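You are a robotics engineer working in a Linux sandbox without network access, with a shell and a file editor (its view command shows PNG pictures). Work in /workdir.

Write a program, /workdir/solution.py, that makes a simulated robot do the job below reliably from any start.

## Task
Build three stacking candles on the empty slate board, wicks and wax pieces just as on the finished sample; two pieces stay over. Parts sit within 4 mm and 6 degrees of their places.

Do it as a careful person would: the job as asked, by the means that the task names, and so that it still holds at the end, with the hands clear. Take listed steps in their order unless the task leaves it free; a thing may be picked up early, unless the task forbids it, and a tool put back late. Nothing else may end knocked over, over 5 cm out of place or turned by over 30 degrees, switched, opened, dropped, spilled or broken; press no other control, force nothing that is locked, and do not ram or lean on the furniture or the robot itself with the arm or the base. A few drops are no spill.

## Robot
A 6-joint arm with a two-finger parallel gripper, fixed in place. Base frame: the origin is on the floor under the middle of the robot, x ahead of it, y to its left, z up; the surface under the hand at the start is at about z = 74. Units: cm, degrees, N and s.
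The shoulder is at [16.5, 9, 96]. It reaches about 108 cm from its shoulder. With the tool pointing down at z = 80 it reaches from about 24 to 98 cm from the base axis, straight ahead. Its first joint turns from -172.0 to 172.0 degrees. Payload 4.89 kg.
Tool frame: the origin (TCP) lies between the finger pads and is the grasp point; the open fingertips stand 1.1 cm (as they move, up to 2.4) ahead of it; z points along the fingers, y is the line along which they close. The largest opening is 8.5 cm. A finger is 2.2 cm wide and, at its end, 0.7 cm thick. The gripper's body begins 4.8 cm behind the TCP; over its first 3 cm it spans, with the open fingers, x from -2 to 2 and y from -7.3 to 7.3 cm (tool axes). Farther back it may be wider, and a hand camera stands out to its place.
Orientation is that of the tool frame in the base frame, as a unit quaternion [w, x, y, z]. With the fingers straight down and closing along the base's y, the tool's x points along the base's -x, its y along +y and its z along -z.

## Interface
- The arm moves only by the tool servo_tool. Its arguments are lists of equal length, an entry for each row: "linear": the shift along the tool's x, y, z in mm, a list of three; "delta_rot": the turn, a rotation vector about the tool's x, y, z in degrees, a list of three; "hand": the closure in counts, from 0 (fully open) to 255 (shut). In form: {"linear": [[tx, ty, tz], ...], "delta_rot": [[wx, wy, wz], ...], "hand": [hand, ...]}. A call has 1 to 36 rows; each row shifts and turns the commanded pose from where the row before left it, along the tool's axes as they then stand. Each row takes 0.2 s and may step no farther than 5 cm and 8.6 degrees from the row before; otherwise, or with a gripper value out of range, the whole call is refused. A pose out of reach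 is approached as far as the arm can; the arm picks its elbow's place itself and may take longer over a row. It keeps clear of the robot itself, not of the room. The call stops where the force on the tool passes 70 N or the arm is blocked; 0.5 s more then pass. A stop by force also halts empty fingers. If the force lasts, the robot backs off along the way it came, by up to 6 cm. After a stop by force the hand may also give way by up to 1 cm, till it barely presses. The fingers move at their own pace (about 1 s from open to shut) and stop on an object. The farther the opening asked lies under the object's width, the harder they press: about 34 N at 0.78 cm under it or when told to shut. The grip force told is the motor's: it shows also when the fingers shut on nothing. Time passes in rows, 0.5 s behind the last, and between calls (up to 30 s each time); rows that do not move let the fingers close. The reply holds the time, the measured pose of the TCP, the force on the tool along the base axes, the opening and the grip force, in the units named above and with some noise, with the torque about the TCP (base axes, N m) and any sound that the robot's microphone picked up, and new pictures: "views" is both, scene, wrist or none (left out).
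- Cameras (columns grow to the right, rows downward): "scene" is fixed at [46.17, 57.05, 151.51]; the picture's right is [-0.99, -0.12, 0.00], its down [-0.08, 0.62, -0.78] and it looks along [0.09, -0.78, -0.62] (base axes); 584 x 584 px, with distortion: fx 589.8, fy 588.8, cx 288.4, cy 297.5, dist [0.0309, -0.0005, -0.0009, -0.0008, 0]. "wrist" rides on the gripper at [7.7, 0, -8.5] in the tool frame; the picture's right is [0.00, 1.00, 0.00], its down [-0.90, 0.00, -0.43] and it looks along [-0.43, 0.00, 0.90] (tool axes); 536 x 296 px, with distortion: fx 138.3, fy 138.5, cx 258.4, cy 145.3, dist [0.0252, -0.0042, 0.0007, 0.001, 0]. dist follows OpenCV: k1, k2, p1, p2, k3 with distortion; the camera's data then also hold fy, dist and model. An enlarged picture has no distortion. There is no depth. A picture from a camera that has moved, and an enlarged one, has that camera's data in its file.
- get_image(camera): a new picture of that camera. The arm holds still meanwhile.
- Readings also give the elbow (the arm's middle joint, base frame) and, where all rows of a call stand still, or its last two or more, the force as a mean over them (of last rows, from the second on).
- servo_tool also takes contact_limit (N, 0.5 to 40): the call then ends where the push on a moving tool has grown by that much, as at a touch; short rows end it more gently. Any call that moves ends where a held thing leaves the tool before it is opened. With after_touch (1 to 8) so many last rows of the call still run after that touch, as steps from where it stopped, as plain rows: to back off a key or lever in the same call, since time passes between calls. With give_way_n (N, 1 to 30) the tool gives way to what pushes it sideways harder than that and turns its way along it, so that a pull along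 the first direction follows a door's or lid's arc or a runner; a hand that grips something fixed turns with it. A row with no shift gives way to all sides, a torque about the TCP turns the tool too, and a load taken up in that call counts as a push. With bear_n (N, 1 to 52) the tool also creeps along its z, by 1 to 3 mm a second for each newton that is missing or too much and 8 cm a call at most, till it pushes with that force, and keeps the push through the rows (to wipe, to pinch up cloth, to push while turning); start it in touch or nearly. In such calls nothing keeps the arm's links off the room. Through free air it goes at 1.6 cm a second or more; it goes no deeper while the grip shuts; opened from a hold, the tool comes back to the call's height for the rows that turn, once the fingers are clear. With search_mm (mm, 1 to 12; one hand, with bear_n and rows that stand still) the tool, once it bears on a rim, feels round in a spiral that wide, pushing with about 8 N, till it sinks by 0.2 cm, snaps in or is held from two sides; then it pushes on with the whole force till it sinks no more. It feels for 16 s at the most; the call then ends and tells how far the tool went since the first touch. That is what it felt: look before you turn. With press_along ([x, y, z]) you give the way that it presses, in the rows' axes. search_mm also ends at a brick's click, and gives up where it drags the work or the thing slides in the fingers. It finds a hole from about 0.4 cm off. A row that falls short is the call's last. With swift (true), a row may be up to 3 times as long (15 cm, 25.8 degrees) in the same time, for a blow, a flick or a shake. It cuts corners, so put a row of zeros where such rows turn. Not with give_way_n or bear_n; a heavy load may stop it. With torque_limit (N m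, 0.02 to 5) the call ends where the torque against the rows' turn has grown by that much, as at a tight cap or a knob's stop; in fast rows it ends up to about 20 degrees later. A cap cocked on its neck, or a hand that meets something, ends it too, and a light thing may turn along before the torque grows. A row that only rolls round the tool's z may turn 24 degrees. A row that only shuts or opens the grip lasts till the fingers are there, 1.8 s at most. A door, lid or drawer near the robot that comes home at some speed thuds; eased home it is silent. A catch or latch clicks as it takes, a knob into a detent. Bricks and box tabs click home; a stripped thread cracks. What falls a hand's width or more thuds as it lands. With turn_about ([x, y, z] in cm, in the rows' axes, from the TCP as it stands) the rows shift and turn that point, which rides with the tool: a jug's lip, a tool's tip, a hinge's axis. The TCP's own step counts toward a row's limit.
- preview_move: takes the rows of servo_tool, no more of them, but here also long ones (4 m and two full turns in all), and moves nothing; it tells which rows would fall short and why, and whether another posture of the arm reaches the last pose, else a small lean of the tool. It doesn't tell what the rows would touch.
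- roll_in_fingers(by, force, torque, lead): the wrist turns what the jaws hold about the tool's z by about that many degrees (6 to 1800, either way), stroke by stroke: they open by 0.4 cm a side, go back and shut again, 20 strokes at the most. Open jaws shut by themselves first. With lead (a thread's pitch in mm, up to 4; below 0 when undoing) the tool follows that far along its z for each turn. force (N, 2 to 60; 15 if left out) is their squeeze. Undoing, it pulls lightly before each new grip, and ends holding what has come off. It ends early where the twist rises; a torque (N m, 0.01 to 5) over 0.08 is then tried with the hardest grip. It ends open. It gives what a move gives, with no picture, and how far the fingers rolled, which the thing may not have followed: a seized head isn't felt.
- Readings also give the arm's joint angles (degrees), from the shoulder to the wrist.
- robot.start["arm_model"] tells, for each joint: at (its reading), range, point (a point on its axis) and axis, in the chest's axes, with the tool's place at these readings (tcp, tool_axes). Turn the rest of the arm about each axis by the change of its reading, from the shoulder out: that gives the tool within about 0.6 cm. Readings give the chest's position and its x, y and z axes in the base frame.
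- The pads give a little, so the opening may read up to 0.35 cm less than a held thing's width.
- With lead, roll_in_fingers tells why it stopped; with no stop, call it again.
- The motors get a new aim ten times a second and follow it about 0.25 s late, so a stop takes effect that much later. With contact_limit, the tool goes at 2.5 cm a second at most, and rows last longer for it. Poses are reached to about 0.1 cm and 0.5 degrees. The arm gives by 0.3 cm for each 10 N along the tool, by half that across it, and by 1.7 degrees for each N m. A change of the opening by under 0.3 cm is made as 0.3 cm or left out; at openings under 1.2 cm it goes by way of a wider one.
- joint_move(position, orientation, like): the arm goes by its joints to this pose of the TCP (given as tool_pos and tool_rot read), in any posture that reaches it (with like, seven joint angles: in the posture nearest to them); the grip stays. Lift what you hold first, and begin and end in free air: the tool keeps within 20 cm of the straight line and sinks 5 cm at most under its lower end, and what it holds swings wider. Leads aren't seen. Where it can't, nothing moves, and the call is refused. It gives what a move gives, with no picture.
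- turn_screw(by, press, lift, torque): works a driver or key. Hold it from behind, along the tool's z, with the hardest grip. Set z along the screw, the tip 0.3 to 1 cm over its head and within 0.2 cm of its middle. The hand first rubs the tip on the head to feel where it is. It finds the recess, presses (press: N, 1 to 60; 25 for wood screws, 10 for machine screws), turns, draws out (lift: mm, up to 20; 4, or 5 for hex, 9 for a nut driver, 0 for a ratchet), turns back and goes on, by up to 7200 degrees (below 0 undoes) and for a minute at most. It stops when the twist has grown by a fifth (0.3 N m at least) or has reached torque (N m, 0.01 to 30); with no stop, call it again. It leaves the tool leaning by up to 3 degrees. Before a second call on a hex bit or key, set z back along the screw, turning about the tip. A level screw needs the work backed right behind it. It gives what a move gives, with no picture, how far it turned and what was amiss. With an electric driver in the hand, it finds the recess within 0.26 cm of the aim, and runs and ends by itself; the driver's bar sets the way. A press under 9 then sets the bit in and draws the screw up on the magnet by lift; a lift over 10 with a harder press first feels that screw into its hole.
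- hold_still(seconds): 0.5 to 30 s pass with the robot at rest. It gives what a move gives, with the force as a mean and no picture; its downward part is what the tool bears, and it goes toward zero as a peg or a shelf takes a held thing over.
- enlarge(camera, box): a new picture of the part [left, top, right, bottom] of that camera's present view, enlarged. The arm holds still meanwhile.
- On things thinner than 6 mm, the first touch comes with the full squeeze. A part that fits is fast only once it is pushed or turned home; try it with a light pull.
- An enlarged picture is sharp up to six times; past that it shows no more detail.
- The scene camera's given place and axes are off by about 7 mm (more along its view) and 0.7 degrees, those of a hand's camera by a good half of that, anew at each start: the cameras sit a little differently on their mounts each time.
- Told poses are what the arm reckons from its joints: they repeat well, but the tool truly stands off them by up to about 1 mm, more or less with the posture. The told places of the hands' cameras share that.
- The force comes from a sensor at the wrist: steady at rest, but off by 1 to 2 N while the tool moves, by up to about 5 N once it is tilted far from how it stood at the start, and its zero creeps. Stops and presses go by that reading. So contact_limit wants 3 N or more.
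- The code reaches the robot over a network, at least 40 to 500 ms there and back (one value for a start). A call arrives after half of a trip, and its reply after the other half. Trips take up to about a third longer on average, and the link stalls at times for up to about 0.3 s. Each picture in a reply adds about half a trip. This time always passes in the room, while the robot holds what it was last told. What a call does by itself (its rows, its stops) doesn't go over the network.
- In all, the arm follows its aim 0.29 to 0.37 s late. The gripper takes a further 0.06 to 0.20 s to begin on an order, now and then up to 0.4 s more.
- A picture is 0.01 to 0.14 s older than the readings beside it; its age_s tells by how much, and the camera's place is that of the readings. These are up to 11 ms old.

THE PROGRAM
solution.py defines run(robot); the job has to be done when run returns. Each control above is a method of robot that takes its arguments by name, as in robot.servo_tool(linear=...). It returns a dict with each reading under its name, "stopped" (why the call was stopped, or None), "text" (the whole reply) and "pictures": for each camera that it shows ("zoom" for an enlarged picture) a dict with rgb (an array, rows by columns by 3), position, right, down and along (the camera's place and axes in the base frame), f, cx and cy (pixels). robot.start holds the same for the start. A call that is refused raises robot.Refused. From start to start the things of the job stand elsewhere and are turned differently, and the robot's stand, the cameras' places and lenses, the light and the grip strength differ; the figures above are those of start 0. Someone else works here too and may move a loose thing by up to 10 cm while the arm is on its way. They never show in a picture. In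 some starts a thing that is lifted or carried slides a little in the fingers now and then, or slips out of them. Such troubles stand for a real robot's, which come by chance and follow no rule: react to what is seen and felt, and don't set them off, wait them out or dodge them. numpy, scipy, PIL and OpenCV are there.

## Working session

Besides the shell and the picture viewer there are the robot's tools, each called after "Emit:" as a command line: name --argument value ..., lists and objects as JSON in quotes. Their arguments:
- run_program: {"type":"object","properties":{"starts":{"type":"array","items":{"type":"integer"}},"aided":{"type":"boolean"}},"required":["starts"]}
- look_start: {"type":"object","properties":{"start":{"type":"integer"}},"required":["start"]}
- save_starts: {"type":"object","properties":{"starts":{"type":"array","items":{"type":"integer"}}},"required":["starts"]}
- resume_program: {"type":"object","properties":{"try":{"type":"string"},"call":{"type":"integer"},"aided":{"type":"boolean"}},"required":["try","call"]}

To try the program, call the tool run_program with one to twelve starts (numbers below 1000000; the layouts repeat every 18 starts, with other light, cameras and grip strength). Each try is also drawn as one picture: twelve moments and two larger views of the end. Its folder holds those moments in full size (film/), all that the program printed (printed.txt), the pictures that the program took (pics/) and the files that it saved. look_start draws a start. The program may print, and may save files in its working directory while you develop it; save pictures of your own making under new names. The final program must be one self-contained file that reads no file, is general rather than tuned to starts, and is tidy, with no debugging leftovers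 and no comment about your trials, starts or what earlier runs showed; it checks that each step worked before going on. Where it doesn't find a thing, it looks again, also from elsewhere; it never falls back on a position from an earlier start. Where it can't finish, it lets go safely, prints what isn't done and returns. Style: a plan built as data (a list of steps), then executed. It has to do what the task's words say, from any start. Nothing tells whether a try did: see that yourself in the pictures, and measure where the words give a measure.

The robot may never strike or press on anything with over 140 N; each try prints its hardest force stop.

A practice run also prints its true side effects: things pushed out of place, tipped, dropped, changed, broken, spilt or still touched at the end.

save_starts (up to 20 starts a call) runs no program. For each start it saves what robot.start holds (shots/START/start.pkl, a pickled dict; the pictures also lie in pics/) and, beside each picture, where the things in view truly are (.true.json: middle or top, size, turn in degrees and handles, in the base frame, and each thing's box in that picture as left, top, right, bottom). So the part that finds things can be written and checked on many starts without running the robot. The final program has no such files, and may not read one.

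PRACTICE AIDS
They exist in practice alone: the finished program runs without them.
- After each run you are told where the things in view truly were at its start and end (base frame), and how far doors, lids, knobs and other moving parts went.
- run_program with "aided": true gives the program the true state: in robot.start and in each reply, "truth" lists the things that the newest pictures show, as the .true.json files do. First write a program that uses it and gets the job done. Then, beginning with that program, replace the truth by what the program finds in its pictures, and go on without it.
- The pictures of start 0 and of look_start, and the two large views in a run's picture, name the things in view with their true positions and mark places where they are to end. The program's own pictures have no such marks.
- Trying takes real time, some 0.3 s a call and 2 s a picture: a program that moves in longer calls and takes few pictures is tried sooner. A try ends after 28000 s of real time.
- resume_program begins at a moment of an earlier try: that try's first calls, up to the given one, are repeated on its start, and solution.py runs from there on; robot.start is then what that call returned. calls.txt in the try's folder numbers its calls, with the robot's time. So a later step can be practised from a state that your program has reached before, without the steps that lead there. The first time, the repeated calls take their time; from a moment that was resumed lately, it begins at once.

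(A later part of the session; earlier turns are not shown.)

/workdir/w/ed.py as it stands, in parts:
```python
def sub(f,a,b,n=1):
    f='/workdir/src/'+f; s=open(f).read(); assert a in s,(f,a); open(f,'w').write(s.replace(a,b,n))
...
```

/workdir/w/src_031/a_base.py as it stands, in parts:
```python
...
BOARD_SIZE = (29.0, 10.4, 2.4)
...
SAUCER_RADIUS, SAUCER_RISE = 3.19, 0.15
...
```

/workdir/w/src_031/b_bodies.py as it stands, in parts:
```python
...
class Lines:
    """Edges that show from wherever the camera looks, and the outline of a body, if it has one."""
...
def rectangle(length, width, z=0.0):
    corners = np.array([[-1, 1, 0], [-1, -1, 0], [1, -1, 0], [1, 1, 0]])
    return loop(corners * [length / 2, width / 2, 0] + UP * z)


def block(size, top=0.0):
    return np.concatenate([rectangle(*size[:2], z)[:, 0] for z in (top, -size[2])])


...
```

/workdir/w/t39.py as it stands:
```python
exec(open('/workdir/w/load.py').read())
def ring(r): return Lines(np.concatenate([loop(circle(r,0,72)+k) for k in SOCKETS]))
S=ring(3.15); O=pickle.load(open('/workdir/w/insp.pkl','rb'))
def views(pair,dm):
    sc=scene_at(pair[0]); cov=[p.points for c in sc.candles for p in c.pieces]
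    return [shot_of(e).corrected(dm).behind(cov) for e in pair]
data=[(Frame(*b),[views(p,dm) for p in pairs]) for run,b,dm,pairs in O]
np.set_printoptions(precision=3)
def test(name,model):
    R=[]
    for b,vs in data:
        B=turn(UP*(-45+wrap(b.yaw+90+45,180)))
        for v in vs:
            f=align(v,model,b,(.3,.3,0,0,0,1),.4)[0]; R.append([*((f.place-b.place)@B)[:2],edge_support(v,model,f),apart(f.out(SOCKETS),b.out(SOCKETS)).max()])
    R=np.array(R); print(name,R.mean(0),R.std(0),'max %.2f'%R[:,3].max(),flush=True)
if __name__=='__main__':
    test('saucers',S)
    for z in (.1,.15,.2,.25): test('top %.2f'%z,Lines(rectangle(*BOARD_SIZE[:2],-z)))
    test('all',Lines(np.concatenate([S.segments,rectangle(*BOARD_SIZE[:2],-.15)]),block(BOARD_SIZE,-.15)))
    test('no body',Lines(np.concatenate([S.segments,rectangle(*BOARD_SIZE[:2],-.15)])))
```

```bash
cd /workdir && cat src/a_base.py && cat w/t38.py
```

```text
"""Builds three stacking candles on the empty slate board, just as on the finished sample.

The hand camera finds the table and the things on it, is calibrated on the board and reads the
sample. From that a list of steps is made and carried out. The hand works leaning, so that a wick
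passes beside the gripper and each piece can be carried all the way down to its seat.

Units are cm, degrees and N, in the base frame. A hand pose is the array [x, y, z, heading, lean]:
the place of the TCP, the direction that the fingers lean towards, and their angle from plumb.
"""
import heapq
import itertools
from contextlib import suppress
from dataclasses import dataclass, field, replace
from functools import cached_property
from typing import Callable

import cv2
import numpy as np
from scipy.optimize import linear_sum_assignment
from scipy.spatial.transform import Rotation

# The workplace and the kit.
TABLE_Z = 74.0
TABLE_SIZE = (116.3, 39.8)
SILL_DEPTH, SILL_UNDER, SILL_TOP = 9.2, 23.7, 26.6
WINDOW_DEPTH = 5.0
BOARD_SIZE = (29.0, 10.4, 2.4)
SOCKET_PITCH, SOCKET_DEPTH, NUMBER_OFFSET = 9.5, 1.55, 4.3
SAUCER_RADIUS, SAUCER_RISE = 3.19, 0.15
RACK_SIZE = (14.2, 4.9, 3.0)
RACK_PITCH, RACK_DEPTH = 5.0, 2.2
WICK_RADIUS, WICK_TIP, WICK_TAPER, WICK_LENGTHS = 0.3, 0.16, 0.35, (14.1, 16.7, 19.9)
WICK_SURPLUS = 2.7  # by how much a wick is longer than its stack of pieces
HEIGHT_STEP = 0.2  # the heights of all pieces are multiples of this
TURN_STEP = 15.0  # the sample's turns are read to the nearest multiple of this
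SPARE_PIECES = 2
PLACE_LIMIT, TURN_LIMIT = 0.4, 6.0  # how far a piece may be off
HOLE_RADIUS, HOLE_CHAMFER, EDGE_CHAMFER = 0.385, 0.2, 0.11

# The robot.
UPPER_ARM, FOREARM, WRIST_SIDE, WRIST_LINK, WRIST_TO_TCP = 42.5, 39.2, 13.3, 10.0, 24.2
LINK_RADIUS = 5.8
SWING_LIMIT = 108.0  # where the first joint would take the arm into the robot's body
FULL_OPENING, COUNTS_PER_CM = 8.5, 30.0
FINGER_WIDTH, MAX_ROWS = 2.2, 36
MOUNT_SPREAD = (0.4, 0.4, 0.4, 0.5, 0.5, 0.5, 0.008)  # the camera's place, turn and focal length

UP = np.array([0.0, 0.0, 1.0])


class Failed(Exception):
    """A step did not work out."""


class NoRoom(Failed):
    """The hand cannot get there without meeting something."""


# ---------------------------------------------------------------------------------- geometry

def unit(v):
    return v / np.maximum(np.linalg.norm(v, axis=-1, keepdims=True), 1e-9)


def direction(angle):
    """Level unit vector(s) at this angle from the base's x."""
    a = np.radians(angle)
    return np.stack([np.cos(a), np.sin(a), np.zeros_like(a)], axis=-1)


def angle_of(v):
    return float(np.degrees(np.arctan2(v[1], v[0])))


def wrap(angle, period=360.0):
    return (angle + period / 2) % period - period / 2


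def turn(vector):
    """Rotation matrix of a rotation vector in degrees."""
    return cv2.Rodrigues(np.radians(np.asarray(vector, float)))[0]


def span(reach, step):
    """Values from -reach to reach, about a step apart, with 0 among them."""
    n = round(reach / step)
    return np.linspace(-reach, reach, 2 * n + 1) if n else np.zeros(1)


def apart(a, b):
    """The level distance between places."""
    return np.linalg.norm((a - b)[..., :2], axis=-1)


def lattice(*values):
    return np.stack(np.meshgrid(*values, indexing="ij"), axis=-1).reshape(-1, len(values))


@dataclass
class Frame:
    """Where a thing is and how it is turned."""
    place: np.ndarray
    axes: np.ndarray = field(default_factory=lambda: np.eye(3))

    @staticmethod
    def level(place, yaw):
        return Frame(np.asarray(place, float), turn(UP * yaw))

    @property
    def yaw(self):
        return angle_of(self.axes[:, 0])

    @property
    def tilt(self):
        return float(np.degrees(np.arccos(np.clip(self.axes[2, 2], -1, 1))))

    def out(self, points):
        """From this frame to the base frame."""
        return np.asarray(points, float) @ self.axes.T + self.place

    def into(self, points):
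        """From the base frame to this frame."""
        return (np.asarray(points, float) - self.place) @ self.axes

    def carry(self, inner):
        return Frame(self.out(inner.place), self.axes @ inner.axes)

    def relative(self, outer):
        return Frame(self.into(outer.place), self.axes.T @ outer.axes)


def tool_frame(pose):
    ahead, lean = direction(pose[3]), np.radians(pose[4])
    x = -ahead * np.cos(lean) - UP * np.sin(lean)
    z = ahead * np.sin(lean) - UP * np.cos(lean)
    return Frame(np.array(pose[:3], float), np.stack([x, np.cross(z, x), z], axis=1))


def hand_pose(place, heading, lean):
    return np.array([*place, heading, lean], float)


def putting(spot, target, heading, lean):
    """The hand pose that puts this spot of the tool frame at the target."""
    return hand_pose(target - tool_frame([0, 0, 0, heading, lean]).out(spot), heading, lean)


def shifted(pose, shift):
    return pose + np.array([*shift, 0.0, 0.0])


def between(start, end, step, turn_step):
    """The poses on the straight way from one pose to another, without the first."""
    change = end - start
    count = max(np.linalg.norm(change[:3]) / step, np.linalg.norm(change[3:]) / turn_step, 1)
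    return np.linspace(start, end, int(np.ceil(count)) + 1)[1:]


exec(open('/workdir/w/load.py').read())
import gc
def ring(r): return Lines(np.concatenate([loop(circle(r,0,72)+k) for k in SOCKETS]))
S=ring(3.15); out=[]
for d in sorted(glob.glob('/workdir/runs/03[01]*/log.pkl')):
    f=open(d,'rb'); C=[]; I=[]; pulled=False
    while True:
        try: e=pickle.load(f)
        except EOFError: break
        if 'calibrate' in e['by'][:2]: C.append(e)
        if 'pull_board' in e['by']: pulled=True
        if 'inspect' in e['by'][:3] and np.size(e['target'])==24: I.append(e)
    if pulled: continue
    b,mt=align([shot_of(e) for e in C],S,Frame(*C[0]['state']['board']),(.5,.5,.1,0,0,1),.6,mount_spread=MOUNT_SPREAD)
    dm=C[0]['state']['mount']+mt-I[0]['state']['mount']
    pairs=[I[k:k+2] for k in (0,2,4,10,20,30,38) if k+1<len(I)]
    out.append((d.split('/')[3],_F(b) if False else (b.place,b.axes),dm,pairs))
pickle.dump(out,open('/workdir/w/insp.pkl','wb')); print(len(out),np.mean([o[2] for o in out],0))
```

```bash
cd /workdir && cat > w/t40.py <<'EOF'
exec(open('/workdir/w/t39.py').read().replace("if __name__=='__main__':","if False:"))
for z in (.3,.35,.4,.5): test('top %.2f'%z,Lines(rectangle(*BOARD_SIZE[:2],-z)))
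for z in (.3,.35):
    test('all %.2f'%z,Lines(np.concatenate([S.segments,rectangle(*BOARD_SIZE[:2],-z)]),block(BOARD_SIZE,-z)))
    test('no body %.2f'%z,Lines(np.concatenate([S.segments,rectangle(*BOARD_SIZE[:2],-z)])))
EOF
time python w/t40.py; sed -n 150,175p src/b_bodies.py; cat src/i_steps.py
```

```text
top 0.30 [-0.014 -0.002  0.894  0.033] [0.023 0.015 0.05  0.018] max 0.09
top 0.35 [ 0.031 -0.006  0.893  0.047] [0.027 0.022 0.044 0.024] max 0.12
top 0.40 [ 0.075 -0.01   0.85   0.091] [0.032 0.036 0.049 0.033] max 0.19
top 0.50 [ 0.156 -0.015  0.715  0.177] [0.045 0.064 0.071 0.05 ] max 0.30
all 0.30 [-0.012 -0.004  0.696  0.032] [0.022 0.013 0.064 0.017] max 0.09
no body 0.30 [-0.014 -0.004  0.816  0.032] [0.021 0.014 0.059 0.017] max 0.09
all 0.35 [ 0.032 -0.006  0.71   0.047] [0.027 0.022 0.05  0.026] max 0.12
no body 0.35 [ 0.025 -0.005  0.805  0.04 ] [0.025 0.017 0.052 0.022] max 0.10
    return loop(corners * [length / 2, width / 2, 0] + UP * z)


def block(size, top=0.0):
    return np.concatenate([rectangle(*size[:2], z)[:, 0] for z in (top, -size[2])])


# Table, boards and rack have their origin in the middle of their top and x along their length.
# The table's y points to the wall; a board's numbers are on its -y side and count along x.
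SOCKETS = np.outer([-1, 0, 1], [SOCKET_PITCH, 0, 0])
RACK_HOLES = np.outer([-1, 0, 1], [RACK_PITCH, 0, 0])
TABLE_EDGES = Lines(rectangle(*TABLE_SIZE)[:3])
RACK_EDGES = Lines(rectangle(*RACK_SIZE[:2]), block(RACK_SIZE))
SAUCERS = Lines(np.concatenate([loop(circle(SAUCER_RADIUS, 0, 72) + s) for s in SOCKETS]))
BOARD_EDGES = Lines(np.concatenate([SAUCERS.segments, rectangle(*BOARD_SIZE[:2], -SAUCER_RISE)]),
                    block(BOARD_SIZE, -SAUCER_RISE))
STANDS = {"board": BOARD_EDGES, "sample": BOARD_EDGES, "rack": RACK_EDGES}
# ------------------------------------------------------------------------------ steps of the job
# A step may be called again after it has failed, and then goes on from the state that it finds.

def inspect(worker, candle, piece=None):
    """Looks at a candle from two sides and finds how its board and its wick stand.

    Gives close pictures of the piece, which is the one on top.
    """
    scene, upright = worker.scene, candle.upright_wick(worker.scene.board)
    stack = [*candle.pieces, piece] if piece else candle.pieces
    top = max((p.solid.top for p in stack), default=scene.board.place[2])
    covers = [p.points for p in stack]
    boards, wicks = [], []
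    for _ in worker.both_sides(upright.at(max(upright.tip[2] - 7, top + 5)), (-4, 0, 9),
                               worker.facing(scene.board), 40, 30):
        boards.append(worker.snap(scene.board.out(block(BOARD_SIZE)), 0.5).behind(covers))
        wicks.append(worker.snap([upright.at(top - 4 * bool(piece)), upright.tip], 2.5,
                                 candle.wick, *stack))
    board = align(boards, BOARD_EDGES, scene.board, (0.3, 0.3, 0, 0, 0, 1), 0.4)[0]
    if edge_support(boards, BOARD_EDGES, board) < 0.35:
        raise Failed("the board is not where it was")
    if apart(board.out(SOCKETS), scene.board.out(SOCKETS)).max() > 0.17:
        scene.move_stand("board", board)
    foot = candle.upright_wick(scene.board).frame.place
    bare = Stick(upright.length, top - foot[2] + 0.1, upright.length)
    frame = fit_wick(wicks, bare, foot)
    frame = align(wicks, bare, frame, (0.05, 0.05, 0.1, 0.5, 0.5, 0), 0.1)[0]
    if wick_support(wicks, bare, frame) < 0.35:
        raise Failed("the wick does not stand in its socket")
    candle.wick.frame = frame
    return wicks


def wall_gap(scene, board):
    return TABLE_SIZE[1] / 2 - scene.table.into(board.place)[1]


def pull_board(worker, way):
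    """Hooks the fingertips behind the board, pulls it about this far, and looks where it is."""
    scene, arm, heading = worker.scene, worker.arm, worker.facing(worker.scene.board)
    ahead, slack = direction(heading), 1.1
    arm.grip(FULL_OPENING)
    edge = scene.board.place + ahead * (BOARD_SIZE[1] / 2 + 0.6) - UP * SAUCER_RISE
    hook = np.array([FINGER_WIDTH / 2, 0, fingertip(FULL_OPENING) - 1.2])
    poses = np.array([putting(hook, edge, heading, lean) for lean in (25, 30, 35, 40)])
    pose = poses[np.argmax(np.minimum(worker.room().clearance(shifted(poses, UP * 3.5)), 1.5))]
    worker.travel(shifted(pose, UP * 3.5))
    if not arm.feel(pose, TOUCH + 2):
        arm.feel(shifted(pose, -ahead * (way + slack + 0.6)), 40, step=0.25)
    drawn = max((pose - arm.pose)[:3] @ ahead - slack, 0)
    arm.move(shifted(arm.pose, ahead * 0.5), shifted(arm.pose, ahead * 0.5 + UP * 3.5), step=1.0)
    board = Frame(scene.board.place - ahead * drawn, scene.board.axes)
    shots = [arm.snap(board.out(SOCKETS), SAUCER_RADIUS + 2)
             for _ in worker.both_sides(board.place, (1, 0, 13), heading, 20, 35)]
    board = locate(shots, SAUCERS, board, 1.5, 4)
    if edge_support(shots, SAUCERS, board) < 0.6:
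        raise Failed("the board is not where it should be")
    scene.board = board


def draw_board(worker, gap):
    """Draws the board out to this distance from the wall."""
    for _ in range(4):
        way = gap - wall_gap(worker.scene, worker.scene.board)
        if way < 0.45:
            return
        pull_board(worker, way)
    raise Failed("the board is still too near to the wall")


def retrieve(worker, piece):
    """Finds a piece that has fallen, and stands it on a free place of the table."""
    scene, arm = worker.scene, worker.arm
    find_fallen(worker, piece)
    if piece.frame.tilt < 20:
        piece.frame = Frame.level(piece.middle - UP * piece.shape.height / 2, piece.frame.yaw)
        pose = any_grasp(worker, scene.solids([piece]), piece)[1]
    else:
        pose = righting_grasp(worker, scene.solids([piece]), piece)
    if pose is None:
        raise Failed("the fingers cannot get at the fallen piece")
    arm.grip(piece.shape.width + GRIP_GAP)
    worker.travel(shifted(pose, UP * HOVER))
    scene.loose.remove(piece)
    if arm.feel(pose, TOUCH + 2):
        arm.move(shifted(pose, UP * HOVER))
        raise Failed("the fingers met something on the way to the fallen piece")
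    close_on(worker, piece)
    arm.move(shifted(pose, UP * HOVER), step=1.5)
    set_down(worker)
    scene.loose.remove(piece)
    find_pieces(worker)
    if piece not in scene.loose:
        raise Failed("the fallen piece does not stand upright yet")


def move_aside(worker, piece, obstacles, patience=2):
    """Moves a piece to a free place, after the pieces in its way, if the fingers can get at it."""
    scene = worker.scene
    if piece not in scene.loose:
        return retrieve(worker, piece)
    gap, pose = any_grasp(worker, scene.solids([piece]), piece)
    if gap < 0.6 and patience:
        pose = any_grasp(worker, scene.solids(scene.needed), piece)[1]
        beside = Solid.post(piece.frame, 10, 1)
        for other in scene.needed if pose is not None else ():
            room = Room([other.solid], worker.arm.shoulder, piece.shape.width + GRIP_GAP)
            if other is not piece and room.rising([pose], HOVER)[0] < 0.8:
                move_aside(worker, other, [*obstacles, beside], patience - 1)
        gap, pose = any_grasp(worker, scene.solids([piece]), piece)
    if pose is not None:
        take_piece(worker, piece, pose)
        set_down(worker, obstacles)


def take_wick(worker, wick):
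    scene, arm = worker.scene, worker.arm
    spot, height = pinch_spot(2 * WICK_RADIUS), scene.rack.place[2] + WICK_GRIP
    axis = np.array([*wick.at(scene.rack.place[2] - 1)[:2], height])
    arm.grip(2 * WICK_RADIUS + GRIP_GAP)
    room = Room(scene.solids([wick]), arm.shoulder, arm.opening)
    near = worker.to_wall + worker.detour
    poses = [putting(spot, axis, heading, WORK_LEANS[0]) for heading in near + span(60, 15)]
    heading = roomiest(room, poses, 2.5, near)[1][3]
    ahead = direction(heading)
    pose = putting(spot, axis + ahead * ((wick.at(height) - axis) @ ahead), heading, WORK_LEANS[0])
    worker.travel(shifted(pose, UP * 2 - ahead * 4.5))
    blocked = arm.feel(pose, TOUCH)
    arm.settle(arm.pose if blocked else pose)
    stretch = Stick(wick.length, RACK_DEPTH + 0.2, RACK_DEPTH + 6)
    shots = [worker.snap([wick.at(height - 3), wick.at(height + 2)], 1.0, wick)]
    seen = align(shots, stretch, wick.frame, (0, 0.15, 0, 1, 0, 0), 0.3, turn(UP * heading))[0]
    if blocked or edge_support(shots, stretch, seen) < 0.35:
        draw_back(worker)
        raise Failed("the wick is not where it was")
    close_on(worker, wick)
    along = unit(worker.hold.axes[:, 2] * [1, 0, 1])
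    worker.hold.axes = turn([0, angle_of(along[[2, 0]]), 0])
    lifted = shifted(pose, UP * (RACK_DEPTH + 0.35))
    arm.move(lifted, shifted(lifted, UP * 0.1 - ahead * 3), step=0.7)


def check_foot(worker, candle, heading):
    """Rests the wick on its saucer to find how it sits in the fingers. Gives the socket's mouth."""
    scene, arm, wick = worker.scene, worker.arm, candle.wick
    mouth, basis = scene.board.out(candle.socket), turn(UP * heading)
    beside = mouth + basis[:, 1] * SAUCER_RADIUS / 2
    worker.travel(upright_pose(worker.hold, beside + UP * 2, heading))
    rests = arm.feel(upright_pose(worker.hold, beside - UP * 1.2, heading), TOUCH - 1, step=0.12)
    shots = [worker.snap([mouth, mouth + UP * 3], SAUCER_RADIUS, wick)]
    arm.move(shifted(arm.pose, UP * 1.5))
    if not is_holding(worker):
        raise Failed("the wick has slipped out of the fingers")
    feet = beside + lattice(span(1.8, 0.06), span(0.3, 0.06), [0.0]) @ basis.T
    foot = scan(shots, Stick(wick.length, 0, 0.2), [basis], feet, 0.06)
    foot = align(shots, Stick(wick.length, 0, 1.0), foot, (0.15, 0.15, 0, 0, 0, 0), 0.1)[0]
    axis = unit(wick.frame.out(UP * (RACK_DEPTH + WICK_GRIP - GRIP_DEPTH)) - foot.place)
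    frame = Frame(foot.place, turn(np.degrees(np.cross(UP, axis))) @ basis)
    shots = [shots[0].behind([replace(wick, frame=frame).points])]
    board = align(shots, SAUCERS, scene.board, (0.2, 0.2, 0, 0, 0, 0), 0.25)[0]
    if not rests or edge_support(shots, SAUCERS, board) < 0.4:
        raise Failed("the board is not where it was")
    worker.hold = worker.hold.carry(wick.frame.relative(frame))
    return board.out(candle.socket)


def insert_wick(worker, candle):
    """Puts the foot of the wick into its socket, by sight and by touch."""
    scene, arm, near = worker.scene, worker.arm, worker.facing(worker.scene.board) + worker.detour
    room = Room([solid.grown(SAUCER_RADIUS / 2) for solid in scene.solids([candle.wick])],
                arm.shoulder, arm.opening)
    poses = [upright_pose(worker.hold, scene.board.out(candle.socket), heading)
             for heading in near + span(60, 15)]
    heading = roomiest(room, poses, 2, near)[1][3]
    for _ in range(3):
        mouth = check_foot(worker, candle, heading)
        arm.move(upright_pose(worker.hold, mouth + UP * 1.0, heading))
        arm.settle(upright_pose(worker.hold, mouth + UP * 0.5, heading))
        bottom = mouth - UP * (SOCKET_DEPTH - 0.1)
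        arm.feel(upright_pose(worker.hold, bottom, heading), TOUCH + 3, step=0.12)
        if arm.tool.out(worker.hold.place)[2] < mouth[2] - 1.0:
            let_go(worker)
            return draw_back(worker)
        arm.move(shifted(arm.pose, UP * 2.0), step=1.0)
    raise Failed("the wick does not go into its socket")


def stand_wick(worker, candle):
    wick = candle.wick
    if worker.attempt and worker.held is not wick:
        with suppress(Failed):
            return inspect(worker, candle)
        found = [seen.frame for seen in wicks_in_rack(worker) if seen.length == wick.length]
        if not found:
            raise Failed("the wick is neither in its socket nor in the rack")
        wick.frame = found[0]
    if worker.held is not wick:
        take_wick(worker, wick)
    insert_wick(worker, candle)
    inspect(worker, candle)


def seat_pose(worker, place, layer, heading):
    """The hand pose, near this heading, that stands the held piece there, turned as it belongs."""
    if layer.shape.period:
        yaw = tool_frame(upright_pose(worker.hold, place, heading)).carry(worker.hold).yaw
        heading += wrap(worker.scene.board.carry(layer.seat).yaw - yaw, layer.shape.period)
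    return upright_pose(worker.hold, place, heading)


def seat_piece(worker, layer, heading):
    """Takes a piece that is on its wick down to its seat, and lets go of it."""
    pose = seat_pose(worker, worker.scene.board.out(layer.seat.place - UP * 0.15), layer, heading)
    for _ in range(3):
        if not is_holding(worker) or lower(worker, pose) < 1.2:
            break
    let_go(worker)
    draw_back(worker)


def slip_on(worker, candle, layer):
    """Brings the piece before the tip of the wick, checks the hold, and threads it."""
    scene, arm, wick = worker.scene, worker.arm, candle.wick
    seat, solids = scene.board.out(layer.seat.place), scene.solids([wick, layer.piece])
    heading = delivery(worker, solids, scene.board, candle, layer, upright_lean(worker.hold))[1][3]
    before = wick.tip + UP * 0.9 - direction(heading) * (layer.shape.radius + 1.8)

    def at(place):
        return seat_pose(worker, place, layer, heading)

    worker.travel(at(before))
    check_hold(worker)
    if has_slid(worker):
        raise Failed("the piece has slid in the fingers")
    arm.move(at(before))
    blocked = arm.feel(at(wick.tip + UP * 0.6), TOUCH + 2)
    engaged = max(wick.tip[2] - 1.3, seat[2] + 1)
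    if not blocked:
        arm.settle(at(wick.tip + UP * 0.6))
        blocked = arm.feel(at(wick.at(engaged)), TOUCH, step=0.15)
    if blocked and is_holding(worker):
        arm.move(at(wick.tip + UP * 0.6), at(before), step=0.7)
        raise Failed("the piece does not go over the tip of the wick")
    if is_holding(worker):
        arm.feel(at(np.array([*seat[:2], max(engaged - 2, seat[2] + 0.7)])), TOUCH + 2)
    seat_piece(worker, layer, heading)


def reseat(worker, layer):
    """Takes hold of a piece that sits off or turned on its wick, and sets it right."""
    scene, arm, piece = worker.scene, worker.arm, layer.piece
    gap, pose = max((best_grasp(worker, scene.solids([piece]), piece, lean, 0.5,
                                worker.facing(scene.board)) for lean in WORK_LEANS[:2]),
                    key=lambda option: min(option[0], 1.0))
    if gap < TIGHTEST:
        raise Failed("the fingers cannot get at the piece")
    arm.grip(piece.shape.width + GRIP_GAP)
    worker.travel(drawn_back(pose))
    if arm.feel(pose, TOUCH + 2):
        draw_back(worker)
        raise Failed("the fingers met something on the way to the piece")
    close_on(worker, piece)
    arm.feel(shifted(pose, UP * 0.5), TOUCH + 2, step=0.2)
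    above = worker.scene.board.out(layer.seat.place + UP * 0.5)
    arm.feel(seat_pose(worker, above, layer, pose[3]), TOUCH + 2, step=0.2)
    seat_piece(worker, layer, pose[3])


def misfit_of(worker, candle, layer):
    """How far the piece is off its seat, as a share of the limits; None if it is not there."""
    piece, shape = layer.piece, layer.shape
    piece.frame = worker.scene.board.carry(layer.seat)
    shots = inspect(worker, candle, piece)
    seat = worker.scene.board.carry(layer.seat)
    frame = locate(shots, shape, seat, 0.5, shape.period / 2)
    layer.placed = edge_support(shots, shape, frame) > 0.36
    if not layer.placed:
        return None
    piece.frame = frame
    turned = abs(wrap(frame.yaw - seat.yaw, shape.period)) if shape.period else 0
    return max(apart(frame.place, seat.place) / PLACE_LIMIT, turned / TURN_LIMIT)


def thread(worker, candle, layer):
    scene, piece = worker.scene, layer.piece
    if piece not in scene.loose and misfit_of(worker, candle, layer) is None:
        retrieve(worker, piece)
    if piece in scene.loose:
        if worker.attempt or not candle.pieces:
            inspect(worker, candle)
        pose = working_grasp(worker, scene, candle, layer)
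        if pose is None:
            move_aside(worker, piece, [])
            pose = working_grasp(worker, scene, candle, layer)
        if pose is None:
            raise Failed("there is no room for the hand")
        take_piece(worker, piece, pose)
        slip_on(worker, candle, layer)
    for allowed in (0.8, 1.0):
        misfit = misfit_of(worker, candle, layer)
        if misfit is None:
            raise Failed("the piece is not on its seat")
        if misfit < allowed:
            return
        reseat(worker, layer)
    raise Failed("the piece does not sit right")
real	0m25.215s
user	0m23.863s
sys	0m1.384s
```

```bash
cd /workdir && python - <<'EOF'
exec(open('w/ed.py').read())
sub('a_base.py','SAUCER_RADIUS, SAUCER_RISE = 3.19, 0.15','SAUCER_RADIUS, SAUCER_RISE = 3.15, 0.3')
sub('i_steps.py','.max() > 0.17:','.max() > 0.2:')
EOF
w/build.sh w/rec.py; cat w/rec.py | head -60; cat w/stats.py; grep -n "BOARD_EDGES\|SAUCERS\|STANDS" src/*.py
```

```text
2243 solution.py
import pickle, os, time, traceback, sys
np.set_printoptions(precision=2,suppress=True,linewidth=200)
_snap=Arm.snap; _log=[]; _notes=[]; _W=[]; TAG=['']; _calls=[0]
def _note(*a):
    _notes.append(' '.join(str(x) for x in a)); open('notes.txt','a').write(_notes[-1]+'\n')
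def _names(n=2):
    f=sys._getframe(n); names=[]
    while f and len(names)<6:
        if f.f_code.co_name[0] not in '<_': names.append(f.f_code.co_name)
        f=f.f_back
    return names
def _F(f): return None if f is None else (f.place.copy(),f.axes.copy())
def _state(w):
    sc=w.scene
    return dict(table=_F(sc.table),board=_F(sc.board),sample=_F(sc.sample),rack=_F(sc.rack),wicks=[(x.length,_F(x.frame)) for x in sc.wicks],
      pieces=[(p.shape.name,p.colour,_F(p.frame),p in sc.loose) for p in (sc.kit or sc.loose)],hold=_F(w.hold) if w.held else None,
      held=None if not w.held else (sc.kit.index(w.held) if w.held in sc.kit else w.held.length),mount=w.arm.mount.copy(),shoulder=w.arm.shoulder,
      candles=[(c.wick.length,[(sc.kit.index(l.piece),_F(l.seat),l.placed) for l in c.layers]) for c in sc.candles])
class _Robot:
    def __init__(s,r): s.r=r; s.start=r.start; s.Refused=r.Refused; s.last=None
    def __getattr__(s,n):
        def f(**k):
            _calls[0]+=1; s.last=getattr(s.r,n)(**k); r=s.last
            if r.get('stopped') or r.get('sound') or 'thud' in r.get('text',''): _note('  #%d'%_calls[0],_names()[:4],'STOP',str(r.get('stopped'))[:110],r.get('tool_pos'),r.get('ft_force'),r.get('width'),[l for l in r['text'].split('\n') if 'thud' in l or 'sound' in l])
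            return r
        return f
def _rec(self,target,radius):
    shot=_snap(self,target,radius); r=self.robot.last
    _log.append(dict(n=len(_log),call=_calls[0],tag=TAG[0],by=_names(),jpg=cv2.imencode('.png',r['pictures']['zoom']['rgb'])[1],cam=_F(shot.camera),focal=shot.focal,centre=shot.centre,hidden=np.packbits(shot.hidden,axis=None),tool=_F(self.tool),opening=self.opening,target=np.array(target),radius=radius,truth=r.get('truth'),clock=self.reading['clock'],state=_state(_W[0])))
    pickle.dump(_log[-1],open('log.pkl','ab')); _log[-1]=None
    return shot
Arm.snap=_rec
_init=Worker.__init__
def _i(self,robot): _W.append(self); _init(self,_Robot(robot))
Worker.__init__=_i
def _wrap(name,show):
    g=globals()[name]
    def f(*a,**k):
        r=g(*a,**k); by=_names()
        t=show(by,r,*a,**k)
        if t is not None: _note('   ',name,by[0],'pic',len(_log)-1,t)
        return r
    globals()[name]=f
_QUIET=('fitted','identify','find_wicks','wick_support','wicks_in_rack','track_stands','locate','fit_wick')
_wrap('edge_support',lambda by,r,*a: None if by[0] in _QUIET else '%s %.2f'%(getattr(a[1],'name',type(a[1]).__name__),r))
def _d(f,g): return '%s rot %s'%(g.place-f.place,Rotation.from_matrix(g.axes@f.axes.T).as_rotvec(degrees=True).round(1))
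_wrap('align',lambda by,r,sh,m,f,*a,**k: None if by[0] in _QUIET else '%s %s'%(getattr(m,'name',type(m).__name__),_d(f,r[0])))
_wrap('locate',lambda by,r,sh,m,f,*a,**k: None if 'identify' in by or 'track_stands' in by else '%s %s'%(getattr(m,'name',type(m).__name__),_d(f,r)))
_wrap('lower',lambda by,r,*a,**k:'short %.2f'%r)
_wrap('close_on',lambda by,r,w,t:'width %.2f pose %s'%(w.arm.opening,w.arm.pose))
_wrap('misfit_of',lambda by,r,*a:'none' if r is None else '%.2f'%r)
_ch=check_hold
def check_hold(w):
    f=w.arm.tool.carry(w.hold); _ch(w); g=w.held.frame; h=UP*w.held.shape.height/2
    _note('    check_hold pic',len(_log)-1,w.held.shape.name,(g.out(h)-f.out(h))@turn(UP*w.arm.pose[3]),'lean %.1f'%upright_lean(w.hold))
_execute=execute
def execute(worker,steps):
    def tag(step):
        def act(w,*a):
            TAG[0]=step.title; _note('#%d'%_calls[0],'t=%.0f'%w.arm.reading['clock'],step.title,'(attempt %d)'%w.attempt if w.attempt else '')
import re,glob,sys,collections
import numpy as np
S=collections.defaultdict(list)
for f in sorted(sum((glob.glob('/workdir/runs/%s/notes.txt'%p) for p in sys.argv[1:]),[])):
    prev=None
    for l in open(f):
        m=re.match(r'\s+edge_support (\w+) pic (\d+) (\w+) ([\d.]+)',l) or re.match(r'\s+wick_support (\w+) pic (\d+)() ([\d.]+)',l)
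        if m:
            key=m.group(1)+':'+('piece' if m.group(3).islower() else m.group(3) or 'wick')
            if key=='take_piece:piece': key+=' 2' if prev==key+' 1' else ' 1'
            prev=key; S[key].append((float(m.group(4)),m.group(3),f.split('/')[3],m.group(2)))
        elif 'FAILED' in l: prev=None
for k,v in S.items():
    v.sort(); print(k,len(v),'median %.2f'%v[len(v)//2][0],' '.join('%.2f/%s/%s/%s'%(a,b[:4],c[9:],d) for a,b,c,d in v[:7]))
src/b_bodies.py:163:SAUCERS = Lines(np.concatenate([loop(circle(SAUCER_RADIUS, 0, 72) + s) for s in SOCKETS]))
src/b_bodies.py:164:BOARD_EDGES = Lines(np.concatenate([SAUCERS.segments, rectangle(*BOARD_SIZE[:2], -SAUCER_RISE)]),
src/b_bodies.py:166:STANDS = {"board": BOARD_EDGES, "sample": BOARD_EDGES, "rack": RACK_EDGES}
src/f_look.py:99:    return locate(shots, BOARD_EDGES, rough, 1.5, 3)
src/f_look.py:113:    board, mount = align(shots, BOARD_EDGES, board, (1, 1, 0, 0, 0, 3), 1,
src/f_look.py:120:    for name, model in STANDS.items():
src/f_look.py:135:    board, mount = align(shots, SAUCERS, scene.board, (0.5, 0.5, 0.1, 0, 0, 1), 0.6,
src/f_look.py:137:    if edge_support([shot.corrected(mount) for shot in shots], SAUCERS, board) < 0.6:
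src/f_look.py:147:    for name, model in STANDS.items():
src/g_sample.py:9:    scene.sample = locate(shots, BOARD_EDGES, scene.sample, 1.0, 3)
src/i_steps.py:19:    board = align(boards, BOARD_EDGES, scene.board, (0.3, 0.3, 0, 0, 0, 1), 0.4)[0]
src/i_steps.py:20:    if edge_support(boards, BOARD_EDGES, board) < 0.35:
src/i_steps.py:55:    board = locate(shots, SAUCERS, board, 1.5, 4)
src/i_steps.py:56:    if edge_support(shots, SAUCERS, board) < 0.6:
src/i_steps.py:160:    board = align(shots, SAUCERS, scene.board, (0.2, 0.2, 0, 0, 0, 0), 0.25)[0]
src/i_steps.py:161:    if not rests or edge_support(shots, SAUCERS, board) < 0.4:
```

```bash
cd /workdir && cat src/f_look.py
```

```text
# ------------------------------------------------------------------------------------- looking

DETOURS = (0, 0, 14, -14, 24, -24)  # by how many degrees each attempt comes from another side
# The hand's swing and lean, and the spot of the tool frame at which it has the board.
CALIBRATION_VIEWS = ((65, 15, (-1, 0, 14)), (35, 30, (3.5, 0, 12)), (0, 35, (4.5, 0, 11.5)),
                     (0, 0, (-3, 0, 12)), (0, -15, (-6.5, 0, 13)), (-35, 30, (7, 0, 19)),
                     (-65, 10, (1, 0, 22)))


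class Worker:
    """The arm, what it holds and what it knows of the scene."""

    def __init__(self, robot):
        self.arm = Arm(robot)
        shots = [Shot.of(robot.start["pictures"][camera]) for camera in ("scene", "wrist")]
        self.scene = Scene(spot_table(shots)[1])
        self.held, self.hold = None, None  # a thing, and its frame within that of the tool
        self.attempt = 0  # how often the present step has failed

    @property
    def detour(self):
        return DETOURS[self.attempt]

    @property
    def to_wall(self):
        """The heading that faces the wall."""
        return wrap(self.scene.table.yaw + 90)

    def facing(self, board):
        """The heading that faces a board's long side squarely."""
        return self.to_wall + wrap(board.yaw + 90 - self.to_wall, 180)

    def room(self):
        room = Room(self.scene.solids([self.held]), self.arm.shoulder, self.arm.opening)
        return replace(room, load=carried(self.hold, self.held.spheres)) if self.held else room

    def travel(self, goal):
        """Goes round the things in the way; slowly, where it has to pass close by them."""
        room = replace(self.room(), swing_limit=max(SWING_LIMIT, abs(self.arm.swing) + 2))
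        for margin, step in ((1.6, 3.5), (0.7, 1.2)):
            corners = room.route(self.arm.pose, goal, -direction(self.to_wall), margin)
            if corners:
                return self.arm.move(*corners, step=step)
        raise NoRoom("there is no clear way for the hand")

    def face(self, target, spot, heading, lean):
        """Brings the target to this spot of the tool frame, from the nearest clear direction."""
        changes = lattice(span(60, 15), np.arange(0, 41, 10), [0, 3, 7, 12])
        changes = changes[np.argsort(np.linalg.norm(changes * [1, 1.2, 3], axis=1), kind="stable")]
        poses = np.array([putting(spot + UP * back, target, heading + self.detour + swing,
                                  min(lean + more, 45)) for swing, more, back in changes])
        room = self.room()
        for batch in np.array_split(poses, 10):
            for pose in batch[room.clearance(batch) > 1.8][:1]:
                return self.travel(pose)
        raise NoRoom("there is no clear place to look from")

    def both_sides(self, target, spot, heading, lean, swing):
        """Faces the target from the left and from the right, and yields at each halt."""
        sides = (heading - swing, heading + swing)
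        for side in sorted(sides, key=lambda side: abs(side - self.arm.pose[3])):
            yield self.face(target, spot, side, lean)

    def snap(self, points, margin, *subjects):
        """A picture in which the things that stand before the subjects are marked as hidden."""
        shot = self.arm.snap(points, margin)
        if self.held:
            self.held.frame = self.arm.tool.carry(self.hold)
        eye = shot.camera.place
        depth = min((apart(subject.frame.place, eye) for subject in subjects), default=np.inf)
        others = {*self.scene.things, self.held} - {None, *subjects}
        return shot.behind(t.points for t in others if apart(t.frame.place, eye) < depth - 1)


def stations(worker):
    """Takes the hand along the table, high above it. Yields how far along it is at each halt."""
    side = -1 if worker.scene.table.into(worker.arm.tool.place)[0] > 0 else 1
    for along in side * span(44, 22):
        target = worker.scene.table.out([along - worker.detour / 4, -2.5, 0])
        worker.face(target, (1.5, 0, 31), worker.to_wall - worker.detour * 0.7, 0)
        yield along


def overview(worker):
    """Wide pictures of the whole table."""
    if not worker.held:
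        worker.arm.grip(FULL_OPENING)
    depth = TABLE_SIZE[1] / 2
    return [worker.arm.snap(worker.scene.table.out([[along, -depth, 3], [along, depth, 3]]), 4.5)
            for along in stations(worker)]


def table_view(shots, table, height):
    return TopView.of(shots, Frame(table.place + UP * height, table.axes), TABLE_SIZE, 0.5)


def find_board(shots, table, apart_from):
    rough = spot_board(table_view(shots, table, BOARD_SIZE[2]), apart_from)[1]
    return locate(shots, BOARD_EDGES, rough, 1.5, 3)


def find_rack(shots, scene):
    boards = [Solid.under(frame, BOARD_SIZE).corners() for frame in (scene.board, scene.sample)]
    view = table_view([shot.behind(boards) for shot in shots], scene.table, RACK_SIZE[2])
    return locate(shots, RACK_EDGES, spot_rack(view)[1], 2.5, 12)


def find_stands(worker):
    """Finds the table, the empty board, the sample and the rack, and calibrates the camera."""
    worker.scene, worker.arm.mount = Scene(worker.scene.table), np.zeros(7)
    scene, shots = worker.scene, overview(worker)
    board = spot_board(table_view(shots, scene.table, BOARD_SIZE[2]))[1]
    board, mount = align(shots, BOARD_EDGES, board, (1, 1, 0, 0, 0, 3), 1,
                         mount_spread=MOUNT_SPREAD)
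    shots = [shot.corrected(mount) for shot in shots]
    scene.table = locate(shots, TABLE_EDGES, scene.table, 8, 4)
    scene.board = numbered(shots, board)
    scene.sample = numbered(shots, find_board(shots, scene.table, apart_from=board))
    scene.rack = find_rack(shots, scene)
    for name, model in STANDS.items():
        if edge_support(shots, model, getattr(scene, name)) < 0.42:
            raise Failed(f"the {name} is not in view")
    scene.wicks = [Wick(max(WICK_LENGTHS), scene.rack.carry(Frame(hole - UP * RACK_DEPTH)))
                   for hole in RACK_HOLES]
    worker.arm.mount = mount
    calibrate(worker)


def calibrate(worker):
    """Finds how the hand camera truly sits, from the saucers as seen from several sides."""
    scene, shots = worker.scene, []
    for swing, lean, spot in CALIBRATION_VIEWS:
        worker.face(scene.board.place, spot, worker.to_wall + swing, lean)
        shots.append(worker.arm.snap(scene.board.out(SOCKETS), SAUCER_RADIUS + 1))
    board, mount = align(shots, SAUCERS, scene.board, (0.5, 0.5, 0.1, 0, 0, 1), 0.6,
                         mount_spread=MOUNT_SPREAD)
    if edge_support([shot.corrected(mount) for shot in shots], SAUCERS, board) < 0.6:
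        raise Failed("the pictures of the saucers do not agree")
    scene.board, worker.arm.mount = board, worker.arm.mount + mount


def track_stands(scene, shots):
    """Notices if a board or the rack is no longer where it stood."""
    finders = {"board": lambda: find_board(shots, scene.table, scene.sample),
               "sample": lambda: find_board(shots, scene.table, scene.board),
               "rack": lambda: find_rack(shots, scene)}
    for name, model in STANDS.items():
        old, new = getattr(scene, name), finders[name]()
        if edge_support(shots, model, new) > edge_support(shots, model, old) + 0.2:
            scene.move_stand(name, Frame.level([*new.place[:2], old.place[2]],
                                               old.yaw + wrap(new.yaw - old.yaw, 180)))


def identify(shots, place):
    """The piece that these pictures show near that place, if any."""
    frames = {shape: locate(shots, shape, Frame(place), 2.0, shape.period / 2)
              for shape in SHAPES.values()}
    supports = {shape: edge_support(shots, shape, frame) for shape, frame in frames.items()}
    *_, second, shape = sorted(supports, key=supports.get)
    stands_out = supports[shape] >= max(0.36, 1.1 * supports[second])
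    if not stands_out or not shows_hole(shots, shape, frames[shape]):
        return None
    return Piece(shape, colour_of(shots, shape, frames[shape]), frames[shape])


def recognize(scene, seen, held):
    """The piece of the kit, of those whose place is unknown, that is most like the one seen."""
    alike = [piece for piece in scene.kit
             if piece.shape is seen.shape and piece not in (held, *scene.things)]
    piece = min(alike, key=lambda piece: np.linalg.norm(piece.colour - seen.colour), default=seen)
    piece.frame = seen.frame
    return piece


def find_pieces(worker):
    """Looks closely, from two sides, wherever the wide pictures show something round and new."""
    scene, wide = worker.scene, overview(worker)
    track_stands(scene, wide)
    stands = [solid.corners() for solid in scene.stands()]
    places = spot_pieces([shot.behind(stands) for shot in wide], scene.table)
    gaps = {piece: apart(places, piece.frame.place).min(initial=np.inf) for piece in scene.loose}
    scene.loose = [piece for piece, gap in gaps.items() if gap < 1.2 and piece in scene.kit]
    missed = [piece.frame.place for piece, gap in gaps.items() if gap >= 1.2]
    places = [place for place in [*places, *missed]
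              if all(apart(place, piece.middle) > 2 for piece in scene.loose)]
    shots = [[] for _ in places]
    for along in stations(worker) if places else ():
        for place, views in zip(places, shots):
            if abs(np.clip(scene.table.into(place)[0], -43, 43) - along) < 22.1:
                views.append(worker.arm.snap(place + UP * 2, 4.5).behind(stands))
    for place, views in zip(places, shots):
        seen = identify(views, place)
        if seen and all(apart(seen.middle, piece.middle) > 3 for piece in scene.loose):
            scene.loose.append(recognize(scene, seen, worker.held))


def fit_fallen(shots, shape, middle):
    """The frame of a piece that lies in any way, with its middle about there."""
    model, frame = Centred(shape), Frame(middle)
    for reach, rise, step, angle in ((3.5, 1.4, 0.7, 22.5), (0.4, 0.4, 0.2, 10)):
        turns = [turn(UP * yaw) @ turn([0, tilt, 0]) @ turn(UP * shape.period / 2)
                 for tilt, yaw in lattice(np.arange(0, 121, angle), np.arange(0, 360, angle))]
        places = frame.place + lattice(span(reach, step), span(reach, step), span(rise, step))
        scores = edge_scores(shots, model, turns, places, step)
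        starts = [Frame(places[scores[k].argmax()], turns[k])
                  for k in np.argsort(-scores.max(axis=1))[:20]]
        fits = [align(shots, model, start, (step, step, step, 8, 8, 8), step)[0]
                for start in starts]
        frame = max(fits, key=lambda fit: edge_support(shots, model, fit))
    return frame.carry(Frame(-UP * shape.height / 2))


def find_fallen(worker, piece):
    """Looks for a piece that may have tipped over, or may have landed on the board or the rack."""
    scene, shape = worker.scene, piece.shape
    known = [solid.corners() for solid in scene.sample_candles()] + [t.points for t in scene.things]
    wide = [shot.behind(known) for shot in overview(worker)]
    places = [place + UP * BOARD_SIZE[2] * (min(s.distance(place + UP) for s in scene.stands()) < 0)
              for place in spot_pieces(wide, scene.table, least=0.2)
              if all(apart(place, other.middle) > 3 for other in scene.loose)]

    def unlikeness(shots, frame):
        return np.linalg.norm(colour_of(shots, shape, frame) - piece.colour)

    doubts = [unlikeness(wide, Frame(place)) + 0.02 * rank for rank, place in enumerate(places)]
    for k in np.argsort(doubts)[:6]:
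        piece.frame = Frame(places[k])
        with suppress(NoRoom):
            shots = [worker.snap(piece.middle, 6, piece)
                     for _ in worker.both_sides(piece.middle, (0, 0, 15), worker.to_wall, 20, 40)]
            piece.frame = frame = fit_fallen(shots, shape, piece.middle)
            if edge_support(shots, shape, frame) > 0.45 and unlikeness(shots, frame) < 0.4:
                return scene.loose.append(piece)
    raise Failed("the piece is not to be seen")


def fit_wick(shots, model, foot):
    """The frame of a wick that stands in a hole with its foot about there."""
    tilts = lattice(span(4.8, 0.6), span(4.8, 0.6), [0.0])
    turns = [turn(tilt) for tilt in tilts if np.linalg.norm(tilt) < 5]
    frame = scan(shots, model, turns, foot + lattice(span(0.2, 0.1), span(0.2, 0.1), [0.0]), 0.12)
    return align(shots, model, frame, (0.1, 0.1, 0, 1, 1, 0), 0.15)[0]


def wick_support(shots, bare, frame):
    """How well the pictures bear out both this upper stretch of a wick and its tip."""
    tip = replace(bare, low=max(bare.low, bare.length - 2.2))
    return min(edge_support(shots, stretch, frame) for stretch in (bare, tip))


def wicks_in_rack(worker):
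    """Looks at the rack from two sides, and gives the wicks that stand in it."""
    scene, longest, feet = worker.scene, max(WICK_LENGTHS), RACK_HOLES - UP * RACK_DEPTH
    racks, views = [], [[] for _ in feet]
    for _ in worker.both_sides(scene.rack.place + UP * 8, (0, 0, 16), worker.to_wall, 25, 40):
        racks.append(worker.arm.snap(scene.rack.out(block(RACK_SIZE)), 1.5))
        for foot, shots in zip(scene.rack.out(feet), views):
            shots.append(worker.arm.snap(foot + np.outer([2, longest], UP), 1.0))
    scene.move_stand("rack", locate(racks, RACK_EDGES, scene.rack, 1.5, 4))
    wicks = []
    for foot, shots in zip(scene.rack.out(feet), views):
        rough = fit_wick(shots, Stick(longest, 2.5, min(WICK_LENGTHS) - 0.6), foot)
        for length in sorted(WICK_LENGTHS, reverse=True):
            bare = Stick(length, 2.5, length)
            frame = align(shots, bare, rough, (0.1, 0.1, 0, 0.5, 0.5, 0), 0.15)[0]
            if wick_support(shots, bare, frame) > 0.4:
                wicks.append(Wick(length, frame))
                break
    return wicks


def find_wicks(worker):
    wicks = wicks_in_rack(worker)
    if sorted(wick.length for wick in wicks) != list(WICK_LENGTHS):
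        raise Failed("the rack does not show three different wicks")
    worker.scene.wicks = wicks
```

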